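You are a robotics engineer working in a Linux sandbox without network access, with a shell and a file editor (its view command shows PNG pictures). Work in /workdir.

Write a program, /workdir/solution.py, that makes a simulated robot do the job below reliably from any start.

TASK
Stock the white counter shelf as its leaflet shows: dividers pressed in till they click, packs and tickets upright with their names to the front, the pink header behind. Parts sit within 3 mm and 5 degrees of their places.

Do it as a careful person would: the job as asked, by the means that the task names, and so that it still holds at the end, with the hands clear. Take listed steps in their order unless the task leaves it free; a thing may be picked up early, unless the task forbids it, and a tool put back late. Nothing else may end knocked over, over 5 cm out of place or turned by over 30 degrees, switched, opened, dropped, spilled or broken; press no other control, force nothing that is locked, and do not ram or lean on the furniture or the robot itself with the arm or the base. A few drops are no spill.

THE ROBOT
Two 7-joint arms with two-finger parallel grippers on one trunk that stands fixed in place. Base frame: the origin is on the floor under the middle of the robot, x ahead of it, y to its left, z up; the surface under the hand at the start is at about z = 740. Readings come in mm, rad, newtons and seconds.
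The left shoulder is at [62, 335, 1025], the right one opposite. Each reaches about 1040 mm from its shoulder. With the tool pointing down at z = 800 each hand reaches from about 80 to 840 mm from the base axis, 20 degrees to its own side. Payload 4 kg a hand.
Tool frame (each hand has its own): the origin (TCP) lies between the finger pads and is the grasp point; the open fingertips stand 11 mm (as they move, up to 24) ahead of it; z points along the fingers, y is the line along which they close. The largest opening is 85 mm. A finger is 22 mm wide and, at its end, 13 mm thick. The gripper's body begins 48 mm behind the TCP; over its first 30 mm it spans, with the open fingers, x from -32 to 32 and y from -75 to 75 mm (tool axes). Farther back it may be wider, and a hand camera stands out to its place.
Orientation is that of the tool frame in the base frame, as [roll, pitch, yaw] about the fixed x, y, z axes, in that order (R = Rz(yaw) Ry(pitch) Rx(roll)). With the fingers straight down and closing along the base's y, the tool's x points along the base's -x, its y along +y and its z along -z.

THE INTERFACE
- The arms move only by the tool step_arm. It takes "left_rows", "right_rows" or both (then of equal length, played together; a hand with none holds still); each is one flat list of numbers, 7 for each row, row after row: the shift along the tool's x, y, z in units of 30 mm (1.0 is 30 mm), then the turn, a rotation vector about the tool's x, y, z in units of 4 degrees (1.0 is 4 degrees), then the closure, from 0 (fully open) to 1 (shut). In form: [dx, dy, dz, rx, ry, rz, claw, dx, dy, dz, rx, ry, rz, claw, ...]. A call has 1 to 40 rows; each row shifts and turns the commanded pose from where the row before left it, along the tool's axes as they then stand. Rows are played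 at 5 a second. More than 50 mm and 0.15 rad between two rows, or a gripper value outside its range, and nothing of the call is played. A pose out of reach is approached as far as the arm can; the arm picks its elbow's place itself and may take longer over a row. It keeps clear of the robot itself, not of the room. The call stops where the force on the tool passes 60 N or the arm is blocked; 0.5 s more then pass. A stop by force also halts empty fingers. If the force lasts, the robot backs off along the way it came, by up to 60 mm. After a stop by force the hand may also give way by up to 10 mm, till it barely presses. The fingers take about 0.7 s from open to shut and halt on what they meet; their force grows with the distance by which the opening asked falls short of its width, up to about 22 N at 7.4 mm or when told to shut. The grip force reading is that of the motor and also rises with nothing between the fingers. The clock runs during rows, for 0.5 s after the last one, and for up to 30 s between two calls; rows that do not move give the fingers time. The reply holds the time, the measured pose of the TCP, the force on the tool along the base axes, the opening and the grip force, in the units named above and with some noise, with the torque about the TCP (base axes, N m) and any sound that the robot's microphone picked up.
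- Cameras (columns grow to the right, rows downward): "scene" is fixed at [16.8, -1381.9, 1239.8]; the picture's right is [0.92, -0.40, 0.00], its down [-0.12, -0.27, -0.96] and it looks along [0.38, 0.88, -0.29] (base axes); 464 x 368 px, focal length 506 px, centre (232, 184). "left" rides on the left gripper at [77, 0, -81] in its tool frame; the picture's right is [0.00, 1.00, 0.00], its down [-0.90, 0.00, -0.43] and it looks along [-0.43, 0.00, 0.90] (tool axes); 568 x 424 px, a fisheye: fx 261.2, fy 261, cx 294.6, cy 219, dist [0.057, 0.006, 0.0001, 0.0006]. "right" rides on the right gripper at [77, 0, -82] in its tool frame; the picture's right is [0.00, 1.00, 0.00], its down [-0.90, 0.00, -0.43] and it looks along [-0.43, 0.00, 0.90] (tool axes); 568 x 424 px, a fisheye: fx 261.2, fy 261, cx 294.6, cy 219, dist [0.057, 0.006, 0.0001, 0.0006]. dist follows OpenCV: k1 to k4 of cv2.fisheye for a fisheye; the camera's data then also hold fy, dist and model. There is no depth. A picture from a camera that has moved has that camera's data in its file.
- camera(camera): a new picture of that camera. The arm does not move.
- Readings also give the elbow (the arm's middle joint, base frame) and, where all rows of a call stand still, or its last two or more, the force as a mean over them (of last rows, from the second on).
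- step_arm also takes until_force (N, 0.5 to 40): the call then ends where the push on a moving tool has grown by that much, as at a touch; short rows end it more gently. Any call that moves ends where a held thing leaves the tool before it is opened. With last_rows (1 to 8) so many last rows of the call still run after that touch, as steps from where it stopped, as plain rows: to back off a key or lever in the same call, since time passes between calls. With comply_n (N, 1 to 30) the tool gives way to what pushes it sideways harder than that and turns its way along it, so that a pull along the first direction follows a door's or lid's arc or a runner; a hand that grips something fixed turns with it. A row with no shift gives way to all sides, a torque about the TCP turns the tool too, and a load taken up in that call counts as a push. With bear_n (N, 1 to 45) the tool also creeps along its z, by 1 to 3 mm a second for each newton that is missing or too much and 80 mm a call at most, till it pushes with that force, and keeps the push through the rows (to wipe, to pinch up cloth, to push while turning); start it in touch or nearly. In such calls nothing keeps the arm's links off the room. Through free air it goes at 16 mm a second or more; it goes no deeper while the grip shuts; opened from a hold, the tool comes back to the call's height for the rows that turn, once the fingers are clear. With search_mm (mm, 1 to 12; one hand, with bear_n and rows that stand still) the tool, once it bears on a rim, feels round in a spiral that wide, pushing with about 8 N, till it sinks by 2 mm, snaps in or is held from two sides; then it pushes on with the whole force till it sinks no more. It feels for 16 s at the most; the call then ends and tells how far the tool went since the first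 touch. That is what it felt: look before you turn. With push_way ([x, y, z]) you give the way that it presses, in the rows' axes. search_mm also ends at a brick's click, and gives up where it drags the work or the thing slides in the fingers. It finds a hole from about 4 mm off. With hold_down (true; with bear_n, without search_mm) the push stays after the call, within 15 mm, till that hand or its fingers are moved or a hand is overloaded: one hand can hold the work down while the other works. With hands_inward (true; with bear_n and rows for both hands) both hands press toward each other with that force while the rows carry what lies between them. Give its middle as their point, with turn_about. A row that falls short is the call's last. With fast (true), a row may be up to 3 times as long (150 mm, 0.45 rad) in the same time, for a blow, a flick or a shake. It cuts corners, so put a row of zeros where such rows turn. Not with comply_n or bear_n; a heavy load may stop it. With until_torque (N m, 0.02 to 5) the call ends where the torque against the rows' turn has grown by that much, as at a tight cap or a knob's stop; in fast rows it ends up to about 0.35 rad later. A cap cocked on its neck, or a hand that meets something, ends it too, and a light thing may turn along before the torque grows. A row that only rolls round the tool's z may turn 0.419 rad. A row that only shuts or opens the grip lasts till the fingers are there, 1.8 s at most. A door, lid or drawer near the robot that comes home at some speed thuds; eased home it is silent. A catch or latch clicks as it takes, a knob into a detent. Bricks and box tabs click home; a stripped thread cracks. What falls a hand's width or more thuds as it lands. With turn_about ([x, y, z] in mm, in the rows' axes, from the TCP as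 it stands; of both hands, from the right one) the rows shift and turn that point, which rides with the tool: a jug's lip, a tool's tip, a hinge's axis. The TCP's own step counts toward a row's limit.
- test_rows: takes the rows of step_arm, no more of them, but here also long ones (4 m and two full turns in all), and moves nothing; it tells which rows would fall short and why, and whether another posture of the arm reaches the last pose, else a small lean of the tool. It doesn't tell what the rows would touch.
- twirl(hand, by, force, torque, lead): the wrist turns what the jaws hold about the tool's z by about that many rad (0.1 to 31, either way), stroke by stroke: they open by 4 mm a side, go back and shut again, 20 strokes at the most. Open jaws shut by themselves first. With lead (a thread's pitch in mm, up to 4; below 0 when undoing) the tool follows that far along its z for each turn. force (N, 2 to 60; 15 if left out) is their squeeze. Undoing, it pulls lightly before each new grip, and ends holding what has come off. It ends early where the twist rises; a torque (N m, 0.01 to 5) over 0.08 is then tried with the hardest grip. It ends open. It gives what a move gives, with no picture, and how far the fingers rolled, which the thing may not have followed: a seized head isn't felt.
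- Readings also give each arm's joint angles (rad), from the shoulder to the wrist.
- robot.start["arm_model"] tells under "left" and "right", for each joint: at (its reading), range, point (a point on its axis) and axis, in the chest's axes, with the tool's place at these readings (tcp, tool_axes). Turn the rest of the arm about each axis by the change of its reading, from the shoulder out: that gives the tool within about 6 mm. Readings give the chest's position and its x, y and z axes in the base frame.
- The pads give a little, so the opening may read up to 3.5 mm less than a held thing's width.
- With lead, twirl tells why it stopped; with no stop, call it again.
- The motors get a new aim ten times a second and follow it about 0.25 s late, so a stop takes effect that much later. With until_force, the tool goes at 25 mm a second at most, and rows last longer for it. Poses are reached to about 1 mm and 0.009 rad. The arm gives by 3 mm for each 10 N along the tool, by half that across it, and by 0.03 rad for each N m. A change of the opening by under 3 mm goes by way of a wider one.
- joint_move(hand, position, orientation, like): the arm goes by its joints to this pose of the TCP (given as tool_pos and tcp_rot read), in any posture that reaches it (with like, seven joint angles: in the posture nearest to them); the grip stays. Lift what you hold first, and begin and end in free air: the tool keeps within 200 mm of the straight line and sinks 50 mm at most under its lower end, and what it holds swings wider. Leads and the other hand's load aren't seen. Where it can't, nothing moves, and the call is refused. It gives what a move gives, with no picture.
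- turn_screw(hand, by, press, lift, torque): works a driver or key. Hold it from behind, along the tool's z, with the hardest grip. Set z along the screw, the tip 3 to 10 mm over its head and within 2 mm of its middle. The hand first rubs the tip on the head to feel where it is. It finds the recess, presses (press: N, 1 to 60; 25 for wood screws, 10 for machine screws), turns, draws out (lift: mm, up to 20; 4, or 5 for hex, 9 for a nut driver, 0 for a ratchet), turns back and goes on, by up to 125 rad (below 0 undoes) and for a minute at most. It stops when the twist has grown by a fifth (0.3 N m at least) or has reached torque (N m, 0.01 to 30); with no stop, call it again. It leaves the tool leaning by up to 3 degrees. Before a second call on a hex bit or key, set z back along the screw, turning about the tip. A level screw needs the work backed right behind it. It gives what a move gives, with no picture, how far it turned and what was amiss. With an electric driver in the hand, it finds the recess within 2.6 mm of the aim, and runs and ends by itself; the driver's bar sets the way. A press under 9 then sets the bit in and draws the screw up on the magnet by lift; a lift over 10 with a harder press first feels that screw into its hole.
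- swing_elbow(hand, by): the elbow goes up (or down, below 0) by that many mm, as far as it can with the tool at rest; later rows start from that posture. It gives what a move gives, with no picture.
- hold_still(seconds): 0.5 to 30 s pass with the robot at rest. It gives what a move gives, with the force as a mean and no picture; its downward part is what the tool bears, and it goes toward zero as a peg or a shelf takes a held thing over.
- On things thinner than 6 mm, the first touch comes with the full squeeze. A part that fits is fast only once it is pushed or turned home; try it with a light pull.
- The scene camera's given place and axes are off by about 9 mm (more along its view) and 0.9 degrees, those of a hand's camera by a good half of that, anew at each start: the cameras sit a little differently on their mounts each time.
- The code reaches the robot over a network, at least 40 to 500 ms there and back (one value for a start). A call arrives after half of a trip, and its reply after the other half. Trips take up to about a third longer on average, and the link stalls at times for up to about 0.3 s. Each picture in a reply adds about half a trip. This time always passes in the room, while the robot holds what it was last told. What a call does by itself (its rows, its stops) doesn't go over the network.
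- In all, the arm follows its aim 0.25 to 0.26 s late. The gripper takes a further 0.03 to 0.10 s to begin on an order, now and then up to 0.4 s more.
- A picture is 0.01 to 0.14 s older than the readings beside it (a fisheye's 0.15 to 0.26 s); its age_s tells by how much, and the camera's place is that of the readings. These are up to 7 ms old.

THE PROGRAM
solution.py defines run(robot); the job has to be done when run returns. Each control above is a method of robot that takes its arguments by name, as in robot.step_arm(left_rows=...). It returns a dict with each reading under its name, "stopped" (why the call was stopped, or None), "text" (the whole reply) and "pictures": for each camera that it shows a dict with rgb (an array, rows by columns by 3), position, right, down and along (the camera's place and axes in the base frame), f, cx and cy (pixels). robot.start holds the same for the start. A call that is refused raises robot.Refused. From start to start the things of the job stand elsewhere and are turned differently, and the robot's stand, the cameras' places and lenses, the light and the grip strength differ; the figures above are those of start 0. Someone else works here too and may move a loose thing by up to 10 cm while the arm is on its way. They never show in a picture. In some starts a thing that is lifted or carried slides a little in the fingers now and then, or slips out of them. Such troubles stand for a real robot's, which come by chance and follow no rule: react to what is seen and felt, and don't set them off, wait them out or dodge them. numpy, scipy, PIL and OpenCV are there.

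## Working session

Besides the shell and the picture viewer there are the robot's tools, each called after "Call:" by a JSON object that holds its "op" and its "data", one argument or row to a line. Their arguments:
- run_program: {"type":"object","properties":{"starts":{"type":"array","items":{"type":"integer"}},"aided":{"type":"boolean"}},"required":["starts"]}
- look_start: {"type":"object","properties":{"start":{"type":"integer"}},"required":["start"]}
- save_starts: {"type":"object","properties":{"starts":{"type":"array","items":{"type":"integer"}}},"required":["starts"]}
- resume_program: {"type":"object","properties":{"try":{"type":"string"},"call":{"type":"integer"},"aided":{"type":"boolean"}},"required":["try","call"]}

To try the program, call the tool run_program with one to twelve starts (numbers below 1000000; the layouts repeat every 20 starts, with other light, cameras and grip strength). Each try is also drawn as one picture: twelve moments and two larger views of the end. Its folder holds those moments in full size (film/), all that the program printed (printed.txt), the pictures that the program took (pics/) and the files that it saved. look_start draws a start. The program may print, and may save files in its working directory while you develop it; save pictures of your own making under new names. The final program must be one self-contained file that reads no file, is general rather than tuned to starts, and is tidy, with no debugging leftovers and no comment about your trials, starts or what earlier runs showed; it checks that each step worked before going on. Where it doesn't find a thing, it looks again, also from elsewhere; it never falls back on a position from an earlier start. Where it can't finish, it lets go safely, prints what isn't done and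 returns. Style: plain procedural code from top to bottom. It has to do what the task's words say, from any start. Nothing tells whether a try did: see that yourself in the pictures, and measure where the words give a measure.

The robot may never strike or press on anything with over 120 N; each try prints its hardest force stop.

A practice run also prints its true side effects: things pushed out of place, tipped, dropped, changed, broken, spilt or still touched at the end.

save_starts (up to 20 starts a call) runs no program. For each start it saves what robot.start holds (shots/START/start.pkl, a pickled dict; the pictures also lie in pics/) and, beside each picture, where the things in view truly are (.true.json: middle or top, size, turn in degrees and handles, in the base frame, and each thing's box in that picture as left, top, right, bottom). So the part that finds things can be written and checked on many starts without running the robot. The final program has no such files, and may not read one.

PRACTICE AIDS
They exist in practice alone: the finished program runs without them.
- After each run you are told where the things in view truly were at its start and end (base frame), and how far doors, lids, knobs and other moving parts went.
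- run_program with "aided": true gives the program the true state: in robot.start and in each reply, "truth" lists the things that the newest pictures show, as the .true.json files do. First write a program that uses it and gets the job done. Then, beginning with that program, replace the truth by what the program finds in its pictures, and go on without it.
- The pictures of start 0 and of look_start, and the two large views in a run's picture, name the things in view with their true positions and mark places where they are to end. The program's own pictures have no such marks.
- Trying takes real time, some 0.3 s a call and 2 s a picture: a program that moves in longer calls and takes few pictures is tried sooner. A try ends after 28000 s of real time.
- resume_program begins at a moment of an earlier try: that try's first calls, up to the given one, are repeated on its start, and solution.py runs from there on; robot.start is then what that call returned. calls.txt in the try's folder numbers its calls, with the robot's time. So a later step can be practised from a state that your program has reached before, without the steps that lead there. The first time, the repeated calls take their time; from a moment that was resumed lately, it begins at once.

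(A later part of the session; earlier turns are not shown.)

```bash
cd /workdir; sed -n 860,1280p solution.py
```

```text
    tallest = max([TABLE + 92] + [box_corners(part['kind'], part['pose'])[:, 2].max() for part in parts])
    ends = [raised(hand, T, max(0, tallest + 15 - apply(T, gripper_points(round(width)))[:, 2].min())) for T in (here, goal)]
    for back in (0, 60, 120):
        stops = [ends[0]] + [shift(-back) @ T for T in ends if back] + [ends[1]]
        if room_for(width, way_through(hand, stops, 45)[2::2] + ends, [f for f in fixtures if f['kind'] == 'leaflet']) > 5:
            break
    else:
        stops = ends
    move(hand, *stops, goal)


def unwind(hand):
    """An arm that has fallen short or passed a part over may have turned its wrist or elbow the other way round."""
    wound_up.remove(hand)
    with suppress(Mishap):
        travel(hand, PARKED[hand])
    take_posture(hand, PARKED[hand])


def make_way_for(hand):
    """Parks the other hand."""
    other = HANDS[1 - HANDS.index(hand)]
    if apart(tool(other), PARKED[other])[0] > 20:
        travel(other, PARKED[other])


def map_cells(points):
    return np.clip(np.round((points[..., :2] - MAP_ORIGIN) / MAP_CELL).astype(np.int32), 0, np.subtract(MAP_SIZE, 1))


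def skyline(things):
    """A map of how high the things stand above the table."""
    heights = np.zeros(MAP_SIZE, np.float32)
    blocks = [apply(thing['pose'], corners(b)) for thing in things for b in BOXES[thing['kind']]]
    for block in sorted(blocks, key=lambda block: block[:, 2].max()):
        cv2.fillConvexPoly(heights, cv2.convexHull(map_cells(block)[:, ::-1].copy()), block[:, 2].max() - TABLE)
    return heights


def beneath(heights, footprint, margin):
    """The map of the greatest height under a footprint, for each place of its origin."""
    cells = np.round(footprint[:, 1::-1] / MAP_CELL).astype(np.int32)
    pad = round(margin / MAP_CELL)
    half = abs(cells).max() + pad
    kernel = np.zeros((2 * half + 1,) * 2, np.uint8)
    cv2.fillConvexPoly(kernel, cv2.convexHull(cells + half), 1)
    return cv2.dilate(heights, cv2.dilate(kernel, cv2.getStructuringElement(cv2.MORPH_ELLIPSE, (2 * pad + 1,) * 2)))


def route(part, goal):
    """Poses of the tool that bring the held part to the goal, round things rather than high over them.

    The way has two straight legs; the part is turned where they meet."""
    kind, hand, held = part['kind'], part['hand'], part['held']
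    ends = tool(hand) @ held, goal
    load = np.r_[box_corners(kind, np.eye(4)), apply(inv(held), corners(centred(22, opening(hand) + 26, 0)))]
    heights = skyline(all_but(part))
    bends = np.r_[[T[:3, 3] for T in ends], lattice(work_area, 15)]
    cost, levels = 0, []
    for T in ends:
        line = T[:3, 3] + np.linspace(0, 1, 120)[:, None, None] * (bends - T[:3, 3])
        under = beneath(heights, load @ T[:3, :3].T, 4)[tuple(map_cells(line).T)].max(1)
        levels.append((under + CARRY_GAP).clip(max(CARRY_HEIGHT, TCP_HEIGHT - (T @ inv(held))[2, 3] + bottom(kind, T))))
        there = np.tile(T @ inv(held), (len(bends), 1, 1))
        there[:, :2, 3] += (bends - T[:3, 3])[:, :2]
        cost = cost + (norm((bends - T[:3, 3])[:, :2], axis=1) + 30) * levels[-1] + 1e6 * ~in_reach(hand, there)
    swept = np.concatenate([apply(turn('z', angle), load @ T[:3, :3].T) for T in ends for angle in range(0, 360, 15)])
    if apart(*ends)[1] > 3:
        levels.append(np.maximum(beneath(heights, swept, 6)[tuple(map_cells(bends).T)] + CARRY_GAP, levels[1]))
    best = (cost + 150 * levels[-1]).argmin()
    first, second, turning = (levels[i][best] for i in (0, 1, -1))
    stops = [(0, ends[0][:3, 3], first), (0, bends[best], first), (0, bends[best], turning), (1, bends[best], turning),
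             (1, bends[best], second), (1, goal[:3, 3], second)]
    poses = []
    for end, (x, y, _), level in stops:
        T = ends[end]
        pose = shift(x - T[0, 3], y - T[1, 3], TABLE + level - bottom(kind, T)) @ T @ inv(held)
        if not poses or max(apart(pose, poses[-1])) > 0.5:
            poses.append(pose)
    return poses + [goal @ inv(held)]


# Finding things.

READY = {'left': pointing_down(450, 250, 1020, 20), 'right': pointing_down(450, -230, 1020, -20)}
ON_THE_LEVEL, ANY_WAY = [10, 10, 0, 0, 0, 0.2], [10, 10, 10, 0.2, 0.2, 0.2]
IN_RACKS, RACK_FLOOR, RACK_PITCH = ('ticket', 'header'), 8.0, 75.0

# Places to look from, as x and y from the shelf, height above the table and heading.
SHELF_VIEWS = {'left': [(0, 130, 150, 10), (0, 150, 160, 90), (-50, 170, 170, 180)],
               'right': [(0, -110, 150, -20), (0, 90, 150, 0), (-20, 100, 150, -90), (-50, 0, 170, -180), (0, -130, 160, -90)]}
# Parts of the table: the hand that looks, the area from the shelf, what may stand there, and the views.
AREAS = [('left', box(-200, 230, 180, 520, 0, 0), 'pack',
          [(0, 420, 200, 90), (90, 330, 200, 30), (-60, 350, 200, 30), (-40, 250, 200, 270)]),
         ('right', box(-200, 230, -500, -180, 0, 0), 'pack',
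          [(-40, -260, 200, -270), (0, -450, 200, -90), (110, -350, 200, -30), (-60, -330, 200, -30)]),
         ('right', box(-290, -100, -460, -200, RACK_FLOOR, RACK_FLOOR), 'header',
          [(-230, -320, 170, -30), (-190, -290, 170, -140), (-190, -340, 170, -180)]),
         ('right', box(-290, -100, -190, 120, 0, 0), 'divider',
          [(-180, 70, 150, -270), (-180, -150, 150, -90), (-180, -30, 150, -20)]),
         ('right', box(-290, -130, 20, 360, RACK_FLOOR, RACK_FLOOR), 'ticket',
          [(-220, 70, 120, 0), (-220, 170, 120, 0), (-220, 270, 120, 0)])]
STOCK = [('pack', colour) for colour in LANES] * 2 + [('header', 'pink')] + [('ticket', 'mixed')] * 4 + [('divider', 'black')] * 3


def view_from(hand, x, y, height, yaw):
    """A picture from this place, or from as near to it as the arm and the things around allow."""
    T = pointing_down(x, y, TABLE + height, yaw)
    for _ in range(40):
        excess = wrist_turn(hand, T) - np.clip(wrist_turn(hand, T), 4 - WRIST_RANGE, WRIST_RANGE - 4)
        T = T @ turn('z', excess)
        if not reaches(hand, T):
            T = shift(*unit(T[:2, 3] - SHOULDER[hand][:2]) * (12 if extension(hand, T) < 400 else -12)) @ T
        elif room_for(asked_opening[hand], [T], all_but()) < 15:
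            T = shift(-8, 0, 12) @ T
        else:
            break
    with suppress(Mishap):
        travel(hand, T)
    return look(hand)


def views_by_shelf(hand, places, offset=(0, 0, 0)):
    make_way_for(hand)
    x, y = shelf['pose'][:2, 3]
    return [view_from(hand, *np.add((x + dx, y + dy, height), offset), yaw) for dx, dy, height, yaw in places]


def standing(kind, headings=range(0, 180, 12)):
    """Upright poses over the origin."""
    return [turn('z', angle) @ shift(z=SIZE.get(kind, CORE[kind])[2] / 2) for angle in headings]


def lying(kind, leans=(90,)):
    """Poses over the origin in which a part has fallen over by so many degrees."""
    sides = [turn(axis, lean) for axis in {'divider': 'y', 'pack': 'xy'}.get(kind, 'x') for lean in leans]
    return [turn('z', angle) @ shift(z=-bottom(kind, side)) @ side for side in sides for angle in range(0, 180, 12)]


def find_leaflet(views):
    """The leaflet leans back behind the shelf. Its lower part hides the wood, and its sides show as edges."""
    spots = lattice(box(80, 180, -200, 200, 0, 0), 5) + shelf['pose'][:3, 3]
    poses = np.array([shift(*spot) for spot in spots]) @ turn('z', -90) @ turn('x', -30)
    wood = colour_maps(['wood'], views, [{**shelf, 'colour': 'wood'}])
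    edges, scores = edge_maps(wood), 0
    bands = [(1, box(214, 238, 0, 0, 5, 125)), (0.5, box(0, 200, 0, 0, -15, -3)),
             (-1, box(180, 204, 0, 0, 5, 125)), (-0.5, box(0, 200, 0, 0, 3, 15)), (-3, box(4, 202, 0, 0, 4, 124))]
    for side in ([1, 1, 1], [-1, 1, 1]):
        edge, shown = mean_colour(edges, poses, lattice(box(210, 210, 0, 0, 5, 280), 8) * side)
        scores += 2 * edge * np.minimum(1, shown)
        scores += sum(weight * mean_colour(wood, poses, lattice(band, 12) * side)[0] for weight, band in bands)
    return {'kind': 'leaflet', 'colour': 'mixed', 'pose': shift(-5) @ poses[scores.argmax()]}


def find_shelf(hand, seen):
    """Measures the shelf's pose, and with it how this hand's camera sits; gives the views that served for it."""
    spots = lattice(box(350, 750, -400, 150, TABLE, TABLE), 12)
    for attempt in range(3):
        guesses = [shelf.get('pose')]
        if attempt or 'pose' not in shelf:
            found = search('shelf', colour_maps(['white'], seen, []), spots, standing('shelf', range(-130, -49, 10)), count=6)
            guesses = [shift(z=TABLE - pose[2, 3]) @ pose for _, pose in found]
            shelf['pose'] = guesses[0]
            fixtures[1:] = shelf, find_leaflet(seen)
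        views = views_by_shelf(hand, SHELF_VIEWS[hand], (-15 * attempt, 0, 20 * attempt))
        for pose in guesses:
            for _ in range(2):
                pose, quality = fit_shelf(views, pose, calibrate=True)
            if quality > 0.74:
                shelf['pose'] = pose
                fixtures[1:] = shelf, find_leaflet(seen + views)
                return views
            mount[hand] = np.eye(4)
        seen = seen + views + [view_from(hand, 430, y, 300, heading(READY[hand])) for y in (-200, 0)]
    raise Mishap('the shelf was not found')


def rack_for(part, pose):
    in_rack = part['kind'] in IN_RACKS and tilt(pose) < 10 and abs(bottom(part['kind'], pose) - TABLE - RACK_FLOOR) < 1.5
    return [{'kind': part['kind'] + ' rack', 'colour': 'wood', 'pose': pose}] * int(in_rack)


def likely_side(part, views, pose):
    """Tells a part's sides apart by its print, by a pack's stripe and barcode, and by the way it stood and would topple.

    A pack hardly comes to rest on one of its sealed ends."""
    last = part.get('pose', shelf['pose'])
    toppled = unit((pose - last)[:3, 3] * [1, 1, 0]) + [0, 0, 1]
    score = 0.1 * pose[:3, 0] @ last[:3, 0] + 0.03 * pose[:3, 2] @ toppled
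    printed = print_match(part, pose, views, unseen=0.5 if part['kind'] == 'ticket' else 0.35) if 'face' in part else 0
    if part['kind'] == 'pack':
        score += max(printed, 0.35) + 0.8 * barcode_score(part, views, pose) - 0.7 * on_its_end(pose)
        return score * ('pose' in part) + stripe_scores(part, views, pose[None])[0]
    return 3 * (score + printed) * (part['kind'] in IN_RACKS)


def overlap(part, pose):
    """The share of the part that would lie inside other things in this pose; slots and grooves may hold some of it."""
    points = apply(pose, lattice(centred(*CORE[part['kind']]), 8))
    inside = {thing['kind']: False for thing in all_but(part)}
    for thing in all_but(part):
        inside[thing['kind']] |= hidden(points, points + 0.01, thing['pose'], BOXES[thing['kind']], -2)
    return sum(max(0, mask.mean() - 0.4 * (kind in ('shelf', part['kind'] + ' rack'))) for kind, mask in inside.items())


def fit_card(part, views, pose):
    """A standing card's outline and crease are easily taken for each other, so it is fitted from several starts."""
    others = all_but(part) + rack_for(part, pose)
    fits = [fit_part(part, views, pose @ shift(y=dv), [2, 2, 0, 0, 0, 0.03], others, within=2) for dv in (0, 1.5, -1.5, 3, -3)]
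    return max(fits, key=lambda fit: fit[1])


def best_match(part, views, spots, rests, loose=False):
    """Searches for a part by its colour and fits its outline; gives how well it matches, and its pose.

    A grey patch of the room can pass for a white or a black pack, but it has neither stripe nor barcode."""
    others, fits = all_but(part), []
    for other in others:
        if other['kind'] in SIZE:
            spots = spots[(norm(spots[:, :2] - other['pose'][:2, 3], axis=1) > 25) | (spots[:, 2] > other['pose'][2, 3] + 20)]
    found = search(part['kind'], colour_maps(colours_of(part), views, others), spots, rests, loose)
    for score, pose in [(score, pose) for score, pose in found[:2] if score > found[0][0] - 0.15]:
        any_side_up = part['kind'] != 'divider' and tilt(pose) > 45 or part['kind'] == 'pack' and 'pose' in part
        axes = np.eye(3) if any_side_up else [upward_axis(pose)]
        for guess in [pose] + [pose @ twist(np.r_[0, 0, 0, np.pi * axis]) for axis in axes]:
            fitted, quality = fit_part(part, views, guess, ANY_WAY if loose else ON_THE_LEVEL, others + rack_for(part, guess))
            if part['kind'] in IN_RACKS and not loose:
                fitted, quality = fit_card(part, views, fitted)
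            quality *= max(0, 1 - 2.5 * overlap(part, fitted)) * (clearance(fitted[None, :3, 3], others) > -2)
            fits.append((score + quality + likely_side(part, views, fitted), score, quality, fitted))
    _, score, quality, pose = max(fits, key=lambda fit: fit[0])
    match = np.sqrt(max(0, score) * quality)
    if part['kind'] == 'pack' and part['colour'] in GREYS and abs(pose[2, 2]) > 0.985:
        marks = 0.6 * barcode_score(part, views, pose) if on_its_head(pose) else stripe_scores(part, views, pose[None])[0]
        match += 0.4 * (marks - 0.6)
    return match - 0.08 * on_its_end(pose) * (part['kind'] == 'pack'), pose


def next_in_rack(part, views):
    """The tickets stand in a row, so each further one is looked for beside those already found."""
    known = [other['pose'] for other in parts if other['kind'] == 'ticket']
    maps, matches = colour_maps(colours_of(part), views, all_but(part)), [(0, known[0])]
    for guess in [pose @ shift(side * RACK_PITCH) for pose in known for side in (-1, 1)]:
        if min(apart(guess, pose)[0] for pose in known) > RACK_PITCH / 2:
            pose, quality = fit_card(part, views, guess)
            matches.append((0.2 + (contrast(maps, 'ticket', pose[None])[0] + quality) / 2, pose))
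    return max(matches, key=lambda match: match[0])


def find_standing(part, areas, margin):
    """Looks for a part where and how such parts stand at first; gives how well it matches, and its pose."""
    kind = part['kind']
    matches = [next_in_rack(part, areas[-1])] if kind == 'ticket' and any(other['kind'] == kind for other in parts) else []
    spread, step = (12, 6) if kind in IN_RACKS else (48, 12) if kind == 'divider' and not margin else (90, 12)
    rests = standing(kind, range(-90 - spread, -89 + spread, step))
    for (_, area, there, _), views in zip(AREAS, areas) if margin or not matches else []:
        if there == kind:
            spots = lattice(grown(area, [margin, margin, 0]) + shelf['pose'][:3, 3], 4 if kind == 'ticket' else 7)
            matches.append(best_match(part, views, spots, rests))
    return max(matches, key=lambda match: match[0])


def line_up(tickets):
    """The tickets stand evenly spaced in one rack, so the three that agree best tell where each is, with its slot."""
    tickets.sort(key=lambda ticket: ticket['pose'][1, 3])
    rows = [np.polyfit(kept, [tickets[k]['pose'][:3, 3] for k in kept], 1, full=True) for kept in combinations(range(len(tickets)), 3)]
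    step, first = min(rows, key=lambda row: row[1].sum())[0]
    for k, ticket in enumerate(tickets):
        pose = shift(*first + k * step) @ turn('z', np.degrees(np.arctan2(-step[1], -step[0])))
        if max(apart(pose, ticket['pose'])) < 5:
            ticket['pose'][:] = pose


def read_print(part, views):
    """Notes a part's front as the best of the views shows it; the other pack of its colour looks the same."""
    twins = [other for other in parts if part['kind'] == 'pack' and name(other) == name(part) and 'face' not in other]
    for view, each in product(showing(part, part['pose'], views)[:1], [part] + twins):
        each['face'] = face_tones(part['kind'], view, part['pose'][None])[0]


def read_prints(areas):
    """Notes what the printed faces look like, and gives the tickets their colours by comparing them."""
    printed = [part for part in parts if part['kind'] != 'divider']
    for part in printed:
        read_print(part, [view for area, views in zip(AREAS, areas) if area[2] == part['kind'] for view in views])
    for part in printed:
        if 'face' not in part:
            read_print(part, look_around(*part['pose'][:2, 3], 130))
    if any('face' not in part for part in parts if part['kind'] in IN_RACKS):
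        raise Mishap('a card cannot be read')
    tickets = [part for part in parts if part['kind'] == 'ticket']
    for colour, weights in (('yellow', [0, 1, 0]), ('blue', [-1, -1, 0]), ('white', [0, 0, 1]), ('black', [0, 0, -1])):
        tickets.sort(key=lambda ticket: ticket['face'].mean((0, 1)) @ weights)
        tickets.pop()['colour'] = colour


def survey():
    """Finds the shelf, the leaflet and all parts."""
    for hand, T in READY.items():
        asked_opening[hand], mount[hand] = FULL_OPENING, np.eye(4)
        take_posture(hand, T)
    overview = [look(hand) for hand in HANDS]
    from_left = find_shelf('left', overview)
    find_shelf('right', overview + from_left)
    mount['left'] = np.eye(4)
    for _ in range(2):
        fit_shelf(from_left, shelf['pose'], calibrate=True, doubt=0.5)
    areas, missing = [[] for _ in AREAS], list(STOCK)
    for attempt, offset in enumerate([(0, 0, 0), (-40, 50, 40), (40, -50, 20)]):
        for (hand, _, kind, places), views in zip(AREAS, areas):
            if kind in dict(missing):
                views += views_by_shelf(hand, places, offset)
        for kind, colour in list(missing):
            part = {'kind': kind, 'colour': colour, 'place': None, 'hand': None, 'done': False, 'mishaps': 0, 'blocked': []}
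            match, part['pose'] = find_standing(part, areas, 40 * attempt)
            if match > 0.52 - 0.04 * attempt:
                missing.remove((kind, colour))
                parts.append(part)
                fixtures.extend(rack_for(part, part['pose']))
    if missing:
        raise Mishap('not found: ' + ', '.join(name({'kind': kind, 'colour': colour}) for kind, colour in missing))
    line_up([part for part in parts if part['kind'] == 'ticket'])
    read_prints(areas)
    middles = np.array([thing['pose'][:3, 3] for thing in parts + [shelf]])
    work_area[:] = box(middles[:, 0].min() + 20, shelf['pose'][0, 3] + 70, middles[:, 1].min(), middles[:, 1].max(), TABLE, TABLE)


def look_around(x, y, height):
    """Pictures of a spot from four sides."""
    hand = 'right' if y < 0 or extension('right', pointing_down(x, y, TABLE + 140, 0)) < 700 else 'left'
    make_way_for(hand)
    set_opening(hand, FULL_OPENING)
    headings = bearing(hand, shift(x, y)) + np.array([45, 135, 225, 315])
    if wrist_turn(hand, tool(hand)) > 0:
        headings = headings[::-1]
    return [view_from(hand, *apply(shift(x, y) @ turn('z', yaw), [-30, 0, 0])[:2], height, yaw) for yaw in headings]


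def by_the_pockets(part, views, middle):
    """Against the stocked shelf a ticket's colour tells little, so there it is looked for by its print."""
    anchor = shelf['pose'] @ shift(apply(inv(shelf['pose']), [*middle, 0])[0], -82, 25)
    maps, matches = colour_maps(colours_of(part), views, all_but(part)), [(0, anchor)]
    heights, foot = TABLE + skyline(all_but(part)), lattice(box(-28, 28, 0, 0, -18, -18), 4)
    for guess in search_print(part, views, anchor):
        shown = showing(part, guess, views)

        def scoring(poses):
            risen = abs(apply_each(poses, foot) - apply(guess, foot))[..., 2].mean(1)
            return print_scores(part, shown, poses) + 0.2 * contrast(maps, 'ticket', poses) - 0.02 * risen

        if shown and norm((guess[:3, 3] - in_bounds(guess[:3, 3]))[:2]) < 30:
            _, pose = climb(scoring, guess, True, (3, 3, 2, 2, 1.5, 1, 1, 0.6, 0.4))
            afloat = max(0, (apply(pose, foot)[:, 2] - heights[tuple(map_cells(apply(pose, foot)).T)]).min())
            agreement = print_scores(part, shown, pose[None])[0] * (1 - 2.5 * overlap(part, pose)) - 0.01 * afloat
            matches.append((min(2 * agreement - 0.75, agreement - 0.04), pose))
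    return max(matches, key=lambda match: match[0])


def in_the_shelf(part, views):
    """At its place in the shelf a card is best known by its print, and a white pack by its stripe and its edges."""
    guess = shelf['pose'] @ shift(*part['place'])
    if part['kind'] in IN_RACKS:
        return print_match(part, guess, views), guess
    spots = np.array([guess @ shift(*spot) for spot in lattice(box(-9, 9, -70, 10, 0, 0), 2)])
    poses = np.concatenate([spots @ turn('z', angle) for angle in range(-24, 25, 4)])
    pose, quality = fit_part(part, views, poses[stripe_scores(part, views, poses).argmax()], ON_THE_LEVEL, all_but(part), within=4)
    return 0.9 * quality, pose


def find_near(part, views, middle, reach):
    """Looks for a part that may stand, lie or lean, on the table, in the shelf or on top of other things."""
    kind = part['kind']
    spots = np.unique(in_bounds(lattice(box(-reach, reach, -reach, reach, 0, 0), 7) + [*middle, TABLE]), axis=0)
    spots[:, 2] += np.minimum(skyline([shelf])[tuple(map_cells(spots).T)], 20)
    places = np.array([*apply(shelf['pose'], places_of(part)), *(f['pose'][:3, 3] for f in fixtures if f['kind'] == kind + ' rack')])
    level = best_match(part, views, np.r_[spots, places - standing(kind)[0][:3, 3]], standing(kind))
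    if part['place'] and norm(places[0, :2] - middle) < 130 and (kind in IN_RACKS or part['colour'] == 'white'):
        level = max(level, in_the_shelf(part, views), key=lambda match: match[0])
    if kind == 'pack':
        level = max(level, best_match(part, views, spots, lying(kind)), key=lambda match: match[0])
    rise = np.outer(TABLE + skyline(all_but(part))[tuple(map_cells(spots).T)] - spots[:, 2], [0, 0, 1])
    raised = [(spots + fraction * rise)[(25 < rise[:, 2]) & (rise[:, 2] < 100)] for fraction in (0.5, 1)]
    rests = standing(kind) + lying(kind, (90,) if kind == 'pack' else (-60, -30, 30, 60, 90))
    loose = best_match(part, views, np.concatenate([spots, *raised]), rests, loose=True)
    if kind == 'ticket':
        loose = max(loose, by_the_pockets(part, views, middle), key=lambda match: match[0])
    if level[0] > loose[0] - 0.05:
        return level
    return loose[0], levelled(loose[1]) if tilt(loose[1]) < 3 else loose[1]


def knocked_neighbours(part, views, middle):
    """The loose parts round a spot that are no longer seen where they stood."""
    near = [other for other in parts if other is not part and not other['done'] and norm(other['pose'][:2, 3] - middle) < 125]
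    fits = [fit_part(other, views, other['pose'], ON_THE_LEVEL, all_but(other), within=3) for other in near]
    return [other for other, (pose, quality) in zip(near, fits) if quality < 0.5 or max(apart(pose, other['pose'])) > 4]


def find_again(part):
    """Looks for a part that is not where it was, first near there and then farther off; it may have upset others."""
    middle = part['pose'][:2, 3]
    for height, reach in ((150, 130), (130, 50), (240, 280), (140, 50)):
        views = look_around(*middle, height)
        part['lost'] = True
        upset = knocked_neighbours(part, views, middle) if reach == 130 else []
        for other in upset:
            other['lost'] = True
        match, pose = find_near(part, views, middle, reach)
        found = match > (0.6 if reach > 50 else 0.5) and norm(pose[:2, 3] - middle) < 75
        middle = in_bounds((pose if reach > 50 else part['pose'])[:3, 3])[:2]
        part.update(lost=False, pose=pose if found or match > 0.7 else part['pose'])
        for other in upset:
            match, pose = find_near(other, views, other['pose'][:2, 3], 100)
            other.update(lost=False, pose=pose if match > 0.55 else other['pose'])
        if found:
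            return
    raise Mishap(f'the {name(part)} was not found')


# Gripping.
```

```bash
cd /workdir; sed -n 1280,1650p solution.py
```

```text
# For each kind: the turn that lays the fingers' line across the part, its width there, the room that the
# open fingers may leave, and places for the TCP in the part's frame with the tool's lean, the best first.
GRIPS = {'divider': (90, 3.0, (20, 11), [(0, 0, 22, 0), (0, 20, 22, 0), (0, -20, 22, 0), (0, 0, 22, 15), (0, 0, 22, -15)]),
         'pack': (0, 43.5, (18, 10, 5), [(0, 0, 38, 0), (18, 0, 38, 0), (-18, 0, 38, 0), (0, 0, 38, 15), (0, 0, 38, -15)]),
         'ticket': (90, 56.0, (9,), [(0, -3.5, 18, 0), (0, -3.5, 27, 0), (0, -8, 18, 0)]),
         'header': (0, 4.0, (20, 9), [(0, 0, 24, 0), (0, 0, 38, 0)] + [(x, 0, z, 0) for x in (24, -24, 48, -48) for z in (24, 38)])}
# How far from its middle a fallen part may be taken so that there is room for the other hand.
ASIDE = {'divider': (40, 29, 50), 'pack': (26,), 'ticket': (0,), 'header': (50, 72)}
HOVER = {'divider': 40, 'pack': 36, 'ticket': 36, 'header': 44}


def upright_grips(kind, foot=False):
    """Ways to hold a part by its top or its foot. A grip has the tool's pose in the part's frame, and the reverse once it is held."""
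    across, width, spares, points = GRIPS[kind]
    grips = []
    for (i, (x, y, z, lean)), (j, spare), half in product(enumerate(points), enumerate(spares), (0, 180)):
        T = turn('x', 180 * foot) @ shift(x, y, z) @ turn('z', across + half) @ DOWN @ turn('y', lean * (-1 if half else 1))
        grips.append({'pose': T, 'held': inv(T), 'width': width, 'opening': width + spare, 'slack': 0, 'cost': 0.3 * i + 0.15 * j})
    return grips


def side_grips(kind, pose, offsets):
    """Ways to take a fallen part across its height, rather with the fingers level, to which the part then turns.

    At a thin part the fingertips go down to what it lies on."""
    up, width, grips = upward_axis(pose), SIZE[kind][2], []
    along, lean = np.cross(up, [0, 0, 1]), np.arctan2(pose[2, 2], pose[2, :3] @ up)
    thickness, length = abs(up) @ CORE[kind], abs(along) @ CORE[kind]
    for k, frame in enumerate([twist(np.r_[0, 0, 0, along * lean]), np.eye(4)]):
        level = (box_corners(kind, inv(frame)) @ up).min() - 1 if thickness < 10 else thickness / 2 - 20
        for (i, offset), spare, side, half in product(enumerate(offsets), (12, 6), (-1, 1), (-1, 1)):
            T = shift(*up * (level + fingertip(width + spare)) + along * side * offset * (length > 50))
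            T[:3, :3] = np.c_[along * half, [0, 0, half], -up]
            grips.append({'pose': frame @ T, 'held': inv(T), 'width': width, 'opening': width + spare,
                          'slack': (4 + 14 * k * abs(lean)) * (thickness < 10), 'cost': 0.2 * i + 0.6 * (spare < 12) + 1.5 * k})
    return grips


def end_grips(pose):
    """Ways to take a ticket by its two ends with the fingers straight down, however far it leans."""
    width, rest, grips = SIZE['ticket'][0], levelled(pose), []
    rest[2, 3] += bottom('ticket', pose) - bottom('ticket', rest)
    edge = apply(pose, lattice(box(0, 0, 0, 0, -18, 18), 2)) - [0, 0, width / 2 * abs(pose[2, 0])]
    level = max(edge[:, 2].min() - 2.5, edge[:, 2].max() - 16)
    edge = edge[edge[:, 2] > level, :2]
    for offset, half in product((0, 6, -6, 12, -12), (90, -90)):
        yaw = np.degrees(np.arctan2(pose[1, 0], pose[0, 0])) + half
        T = pointing_down(*edge.mean(0), level + fingertip(width + 9), yaw) @ shift(offset)
        if abs(offset) < 7 + norm(edge[0] - edge[-1]) / 2 and abs(pose[2, 0]) < 0.35:
            grips.append({'pose': inv(pose) @ T, 'held': inv(T) @ rest, 'width': width, 'opening': width + 9,
                          'slack': 4, 'cost': abs(offset) / 20 - 2})
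    return grips


def usable_grips(hand, part, pose, grips):
    """Those of the grips that this hand can reach and has room for with the part in this pose, each with a score."""
    kind, others, usable = part['kind'], all_but(part), []
    for grip in grips:
        T = pose @ grip['pose']
        if tilt(T) > 125 and reaches(hand, T, T @ shift(z=-HOVER[kind])):
            room = min(room_for(width, [T @ shift(z=-grip['slack'] - fingertip(width) + fingertip(grip['opening']))], others)
                       for width in (grip['opening'], grip['width']))
            failures = sum(max(apart(T, blocked)) < 5 for blocked in part['blocked'])
            score = min(room, 4) + 0.02 * min(room, 30) + 5 - grip['cost'] - 0.002 * abs(wrist_turn(hand, T)) - 2 * failures
            if room > -2 and score > 0:
                usable.append({**grip, 'hand': hand, 'score': score})
    return usable


def next_grip(part, pose):
    """The best grip for the part's next step, with the goal, or None.

    The right hand takes an upright part for its seat; the left hand takes a fallen one, without a goal, to pass it over."""
    kind, choices = part['kind'], []
    if has_fallen(pose):
        choices = [(grip['score'], grip, None) for grip in usable_grips('left', part, pose, side_grips(kind, pose, ASIDE[kind]))]
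    else:
        for grip, seat in product(usable_grips('right', part, pose, upright_grips(kind)), seats(part)):
            end = seat @ inv(grip['held'])
            if reaches('right', end, shift(z=30) @ end):
                choices.append((grip['score'] - 0.002 * abs(wrist_turn('right', end)) - 0.003 * apart(pose, seat)[1], grip, seat))
    return max(choices, key=lambda choice: choice[0])[1:] if choices else None


def best_fit(part, views, guesses, give, within=4, about=None):
    """The best of the fine fits from several guesses; the first has a small lead."""
    fits = [fit_part(part, views, guess, give, all_but(part), within, about) for guess in guesses]
    return max(fits, key=lambda fit: fit[1] + 0.08 * (fit is fits[0]))


def look_before_grip(hand, part, grip):
    """Brings the open hand just over the part and measures where it is now."""
    kind = part['kind']
    make_way_for(hand)
    set_opening(hand, grip['opening'])
    for _ in range(3):
        before = part['pose']
        travel(hand, before @ grip['pose'] @ shift(z=-HOVER[kind]))
        views, across = [look(hand)], (before @ grip['pose'])[:2, 0 if kind == 'ticket' else 1]
        guesses = [shift(*across * step) @ before for step in (0, 3, -3)]
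        if in_the_way(views[0], box_corners(kind, before), all_but(part)).mean() > 0.8:
            pose, quality = before, 1
        elif kind == 'pack':
            pose, quality = fit_part(part, views, before, ON_THE_LEVEL, all_but(part))
        elif kind == 'header' and not has_fallen(before):
            pose, quality = best_fit(part, views, guesses, [0.7, 5, 0, 0, 0, 0.05], about=before)
        else:
            pose, quality = best_fit(part, views, guesses, ON_THE_LEVEL)
            if kind == 'ticket' and tilt(pose) < 10:
                pose = fit_card(part, views, pose)[0]
        agrees = max(apart(pose, before)) < 3.5
        if quality < (0.3 if agrees else 0.5):
            raise Mishap(f'the {name(part)} is not where it was')
        part['pose'] = pose
        if agrees:
            return


def holds(hand, width):
    return max(0.5 * width, width - 5) < opening(hand) < width + 4


def check_held(part):
    part['pose'] = tool(part['hand']) @ part['held']
    if not holds(part['hand'], part['width']):
        raise Mishap(f'the {name(part)} is not in the fingers')


def close_on(hand, part, grip):
    """Goes the last way to the grip and shuts the fingers; gives the part's pose in the tool frame."""
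    T = part['pose'] @ grip['pose']
    if not feel(hand, T, 5, 2 if grip['slack'] else 4):
        settle(hand, T)
    elif apart(tool(hand), T)[0] > grip['slack'] + 1:
        part['blocked'].append(T)
        raise Mishap(f'the fingers met something at the {name(part)}')
    set_opening(hand, 0)
    off = inv(tool(hand)) @ T
    if not holds(hand, grip['width']):
        part['blocked'].append(T)
        set_opening(hand, min(opening(hand) + 9, grip['opening']))
        raise Mishap(f'the fingers missed the {name(part)}')
    return twist([off[0, 3], 0, off[2, 3], 0, rotvec(off)[1], 0]) @ grip['held']


def pick_up(part, grip, goal):
    hand = grip['hand']
    look_before_grip(hand, part, grip)
    part.update(held=close_on(hand, part, grip), hand=hand, goal=goal, width=grip['width'],
                sure=tilt(part['pose']) < 0.5, pressed=False, blocked=[])
    check_held(part)


def carry(part, goal):
    move(part['hand'], *route(part, goal), speed=30)
    check_held(part)


def let_go(part):
    """Opens the fingers a little and draws them back off the part."""
    check_held(part)
    hand, part['hand'] = part['hand'], None
    set_opening(hand, part['width'] + (4.5 if part['kind'] == 'pack' else 9))
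    move(hand, tool(hand) @ shift(z=-38), speed=6)


def set_down(part, pose):
    """Lowers the part until it stands; it may have slid up or down in the fingers on its way."""
    hand, aim = part['hand'], pose @ inv(part['held'])
    if not feel(hand, shift(z=13) @ aim, 5, 3):
        settle(hand, shift(z=13) @ aim, 0.6)
    touched = feel(hand, shift(z=-7) @ aim, 3, 1) or feel(hand, shift(z=-24) @ aim, 3, 1)
    gap = tool(hand)[2, 3] - aim[2, 3]
    if not touched or gap > 22:
        raise Mishap(f'the {name(part)} does not stand where it should')
    part.update(held=inv(tool(hand)) @ shift(z=-gap) @ tool(hand) @ part['held'], sure=part['sure'] and gap > -7)
    let_go(part)


def free_poses(part, hands):
    """Poses in which these hands can leave the part on the bare table for the next hand; near and roomy ones first.

    A pack that stands on its head is left so far aslant that it lies down."""
    kind, heights, found = part['kind'], skyline(all_but(part)), []
    spots = lattice(work_area, 10)
    handy = {hand: abs(norm((spots - SHOULDER[hand])[:, :2], axis=1) - 490) < 190 for hand in HANDS}
    spots = spots[handy['left' if tilt(part['pose']) > 45 else 'right'] & np.any([handy[hand] for hand in hands], 0)]
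    for spot in shunned:
        spots = spots[norm(spots[:, :2] - spot, axis=1) > 40]
    level = shift(*-part['pose'][:3, 3]) @ levelled(part['pose'])
    edge = level[:, abs(level[2, :2]).argmin()]
    square = (heading(shelf['pose']) - np.degrees(np.arctan2(edge[1], edge[0])) + 15) % 30 - 15
    for angle, margin, lean in product(np.arange(-90, 91, 30) + square, (32, 14, 8), (42, -42) if on_its_head(level) else [0]):
        rest = turn('z', angle) @ level @ turn('x', lean)
        rest = shift(z=-bottom(kind, rest)) @ rest
        free = spots[beneath(heights, box_corners(kind, rest), margin + abs(lean) / 3)[tuple(map_cells(spots).T)] < 1]
        costs = norm(free - part['pose'][:3, 3], axis=1) + 0.3 * abs(angle) + 5000 / margin
        found += [(cost, spot, rest) for cost, spot in zip(costs, free)]
    found.sort(key=lambda item: item[0])
    return [shift(*spot) @ rest for _, spot, rest in found[:1000:min(5, 1 + len(found) // 200)]]


def free_goal(part, grips):
    """One of these grips with a pose on the table that it can bring the part to, for a better grip there; or None."""
    for goal in free_poses(part, {grip['hand'] for grip in grips}) if grips else []:
        for grip in grips:
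            T = goal @ inv(grip['held'])
            reached = reaches(grip['hand'], T, shift(z=40) @ T, T @ shift(z=-40), shift(z=40) @ levelled(goal) @ inv(grip['held']))
            wrist_to_spare = abs(wrist_turn(grip['hand'], T)) < tilt(T) - 20
            if reached and wrist_to_spare and room_for(grip['opening'], [shift(z=7) @ T], all_but(part)) > 0:
                if on_its_head(goal) or next_grip(part, goal):
                    return grip, goal
                break
    return None


def choose_free_goal(part):
    """Gives the held part a goal on the table, from where it can be taken anew."""
    choice = free_goal(part, [{'hand': part['hand'], 'held': part['held'], 'opening': part['width'] + 9}])
    if not choice:
        raise Mishap(f'there is no room for the {name(part)}')
    part.update(goal=choice[1], sure=False)


def put_aside(part):
    """Sets the part down on the table; one that did not stand upright before is then looked at anew.

    A spot where that fails is not tried again for this part."""
    shunned.append(part['goal'][:2, 3])
    carry(part, shift(z=25) @ levelled(part['goal']))
    set_down(part, part['goal'])
    shunned.pop()
    if not part['sure']:
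        find_again(part)


def drag(part, way):
    """Presses the shut fingertips lightly on the part's top and draws it along."""
    middle = part['pose'][:2, 3]
    points = apply(part['pose'], np.concatenate([lattice(b, 4) for b in BOXES[part['kind']]]))
    height = points[norm(points[:, :2] - middle, axis=1) < 15, 2].max() + fingertip(0)
    choices = [(-1, None, None)]
    for hand, yaw in product(HANDS, range(0, 360, 45)):
        T = pointing_down(*middle, height, heading(shelf['pose']) + yaw)
        room = room_for(0, [shift(*fraction * way) @ T for fraction in (0, 0.5, 1)], all_but(part))
        if room > 0 and reaches(hand, T, shift(*way) @ T, shift(z=30) @ T):
            choices.append((min(room, 8) + 3 * (hand == 'right') + (yaw % 90 == 0) - abs(wrist_turn(hand, T)) / 160, hand, T))
    _, hand, top = max(choices, key=lambda choice: choice[0])
    if not hand:
        raise Mishap(f'no hand can get at the {name(part)}')
    make_way_for(hand)
    set_opening(hand, 0)
    travel(hand, shift(z=14) @ top)
    settle(hand, shift(z=14) @ top)
    if not feel(hand, shift(z=-10) @ top, 2.5, 2):
        raise Mishap(f'the {name(part)} is not where it was')
    start = tool(hand)
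    take(robot.step_arm(**{hand + '_rows': rows_through(hand, way_through(hand, [shift(*way) @ start], 3))}, bear_n=3, comply_n=8))
    move(hand, shift(z=25) @ tool(hand), speed=6)
    part['pose'] = shift(*way) @ part['pose']


def way_out(part):
    """The shift over the table that takes the part into the open without running it into anything, or None.

    A standing divider can only be drawn lengthwise; a standing card only by its face, which lays it down.
    A pack in its lane is first drawn a little to the front, to make room for the rear finger."""
    kind, pose = part['kind'], part['pose']
    if kind == 'pack' and is_in_shelf(part) and tilt(pose) < 5:
        way = (apply(seats(part)[0], [0, -9, 0]) - pose[:3, 3]) * [1, 1, 0]
        if norm(way) > 5:
            return way
    solid = (skyline(all_but(part)) > max(0, bottom(kind, pose) - TABLE) + 4).astype(np.uint8)
    gaps = MAP_CELL * (cv2.distanceTransform(1 - solid, cv2.DIST_L2, 3) - cv2.distanceTransform(solid, cv2.DIST_L2, 3))
    points = apply(pose, frame_of(centred(*SIZE[kind]), 6))
    angles = range(0, 360, 30) if kind == 'pack' or tilt(pose) > 10 else (90, 270)
    choices = []
    for angle, length in product(angles, (12, 24, 40, 60)):
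        way = length * turn('z', heading(pose) + angle)[:3, 0]
        passed = gaps[tuple(map_cells(points + np.linspace(0, 1, 21)[:, None, None] * way).T)].clip(max=30).T
        end = (pose[:3, 3] + way)[:2]
        astray = norm(end - end.clip(*work_area[:, :2]))
        if passed.min() > min(passed[0].min(), 6) - 4:
            choices.append((passed[-1].min() + passed[-1].mean() - 0.1 * length - 0.7 * astray, way))
    return max(choices, key=lambda choice: choice[0])[1] if choices else None


def take_hold(part):
    """Picks the part up for its next step or else for a better spot on the table; a hemmed-in part is first drawn out."""
    kind, pose = part['kind'], part['pose']
    direct = not (kind == 'ticket' and part['blocked']) if has_fallen(pose) else tilt(pose) < (0.5 if kind == 'pack' else 45)
    choice = next_grip(part, pose) if direct else None
    if not choice:
        offsets = sorted({0, ASIDE[kind][0] / 2, *ASIDE[kind]})
        grips = side_grips(kind, pose, offsets) if has_fallen(pose) else upright_grips(kind, foot=on_its_head(pose))
        grips += end_grips(pose) if kind == 'ticket' else []
        grips = [grip for hand in HANDS for grip in usable_grips(hand, part, pose, grips)]
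        choice = free_goal(part, sorted(grips, key=lambda grip: -grip['score'])[:24])
    way = way_out(part) if not choice or len(part['blocked']) > 1 else None
    if way is not None:
        part['blocked'].clear()
        drag(part, way)
        find_again(part)
    elif choice:
        pick_up(part, *choice)
    else:
        raise Mishap(f'no hand can take the {name(part)}')


def room_on_way(part, stops):
    """How near the hand and the part that it holds come to other things on the tool's way through these poses."""
    poses = way_through(part['hand'], stops, 25)
    load = np.array([apply(T @ part['held'], frame_of(centred(*SIZE[part['kind']]), 15)) for T in poses])
    return min(room_for(FULL_OPENING, poses, all_but(part)), clearance(load.reshape(-1, 3), all_but(part)))


def offer(part):
    """Holds the part out with the left hand, leaning toward the right one; gives the grip that this can take.

    The hand turns first and leans after that, lest it come in line with the forearm and the wrist flip over."""
    left = inv(part['held'])
    grips = sorted(upright_grips(part['kind']), key=lambda grip: grip['cost'] - min(apart(grip['pose'], left)[0], 58))
    grips = [grip for grip in grips if np.allclose(grip['pose'][:3, 3], grips[0]['pose'][:3, 3]) and grip['cost'] == grips[0]['cost']]
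    pose = shift(max(420, shelf['pose'][0, 3] - 140), -20, TABLE + 110)
    carry(part, shift(*(pose - part['pose'])[:2, 3], TABLE + 108 - bottom(part['kind'], part['pose'])) @ part['pose'])
    for height, azimuth in product((110, 150, 200), (0, -20, 20, -40, 40)):
        ways = apply(turn('z', azimuth), [[0, -1, -1], [0, 1, -1]])
        pose[2, 3], pose[:3, :3] = TABLE + height, Rotation.align_vectors(unit(ways), [left[:3, 2], [0, 0, -1]])[0].as_matrix()
        stops = shift(z=pose[2, 3] - part['pose'][2, 3]) @ tool('left'), straightened(pose @ left), pose @ left
        if not (reaches('left', *stops) and room_on_way(part, stops) > 10 and can_move('left', *stops)):
            continue
        for grip in sorted(grips, key=lambda grip: abs(wrist_turn('right', pose @ grip['pose']))):
            T = pose @ grip['pose']
            if room_for(FULL_OPENING, [T], all_but(part)) > 12 and reaches('right', T):
                move('left', *stops, speed=25)
                check_held(part)
                if can_move('right', T @ shift(z=-80), T):
                    return grip
    raise Mishap(f'the hands cannot pass the {name(part)}')


def hand_over(part):
    """Passes a fallen part from the left hand to the right, which takes it by its top and turns it upright."""
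    make_way_for('left')
    wound_up.add('left')
    grip = offer(part)
    set_opening('right', grip['opening'])
    clear = part['pose'] @ grip['pose'] @ shift(z=-80)
    travel('right', clear)
    wound_up.add('right')
    try:
        held = close_on('right', part, grip)
    except Mishap:
        set_opening('right', grip['opening'])
        move('right', clear, speed=15)
        raise
    set_opening('left', part['width'] + 12)
    part.update(hand='right', held=held, width=grip['width'])
    move('left', tool('left') @ shift(z=-80), speed=12)
    move('left', shift(0, 100, 40) @ straightened(tool('left')))
    make_way_for('right')
    check_held(part)
    move('right', shift(z=30) @ straightened(tool('right')), speed=25)
    check_held(part)
    if part['kind'] == 'pack':
        choose_free_goal(part)
    else:
        part['goal'] = min(seats(part), key=lambda seat: max(140, abs(wrist_turn('right', seat @ inv(held)))))
```

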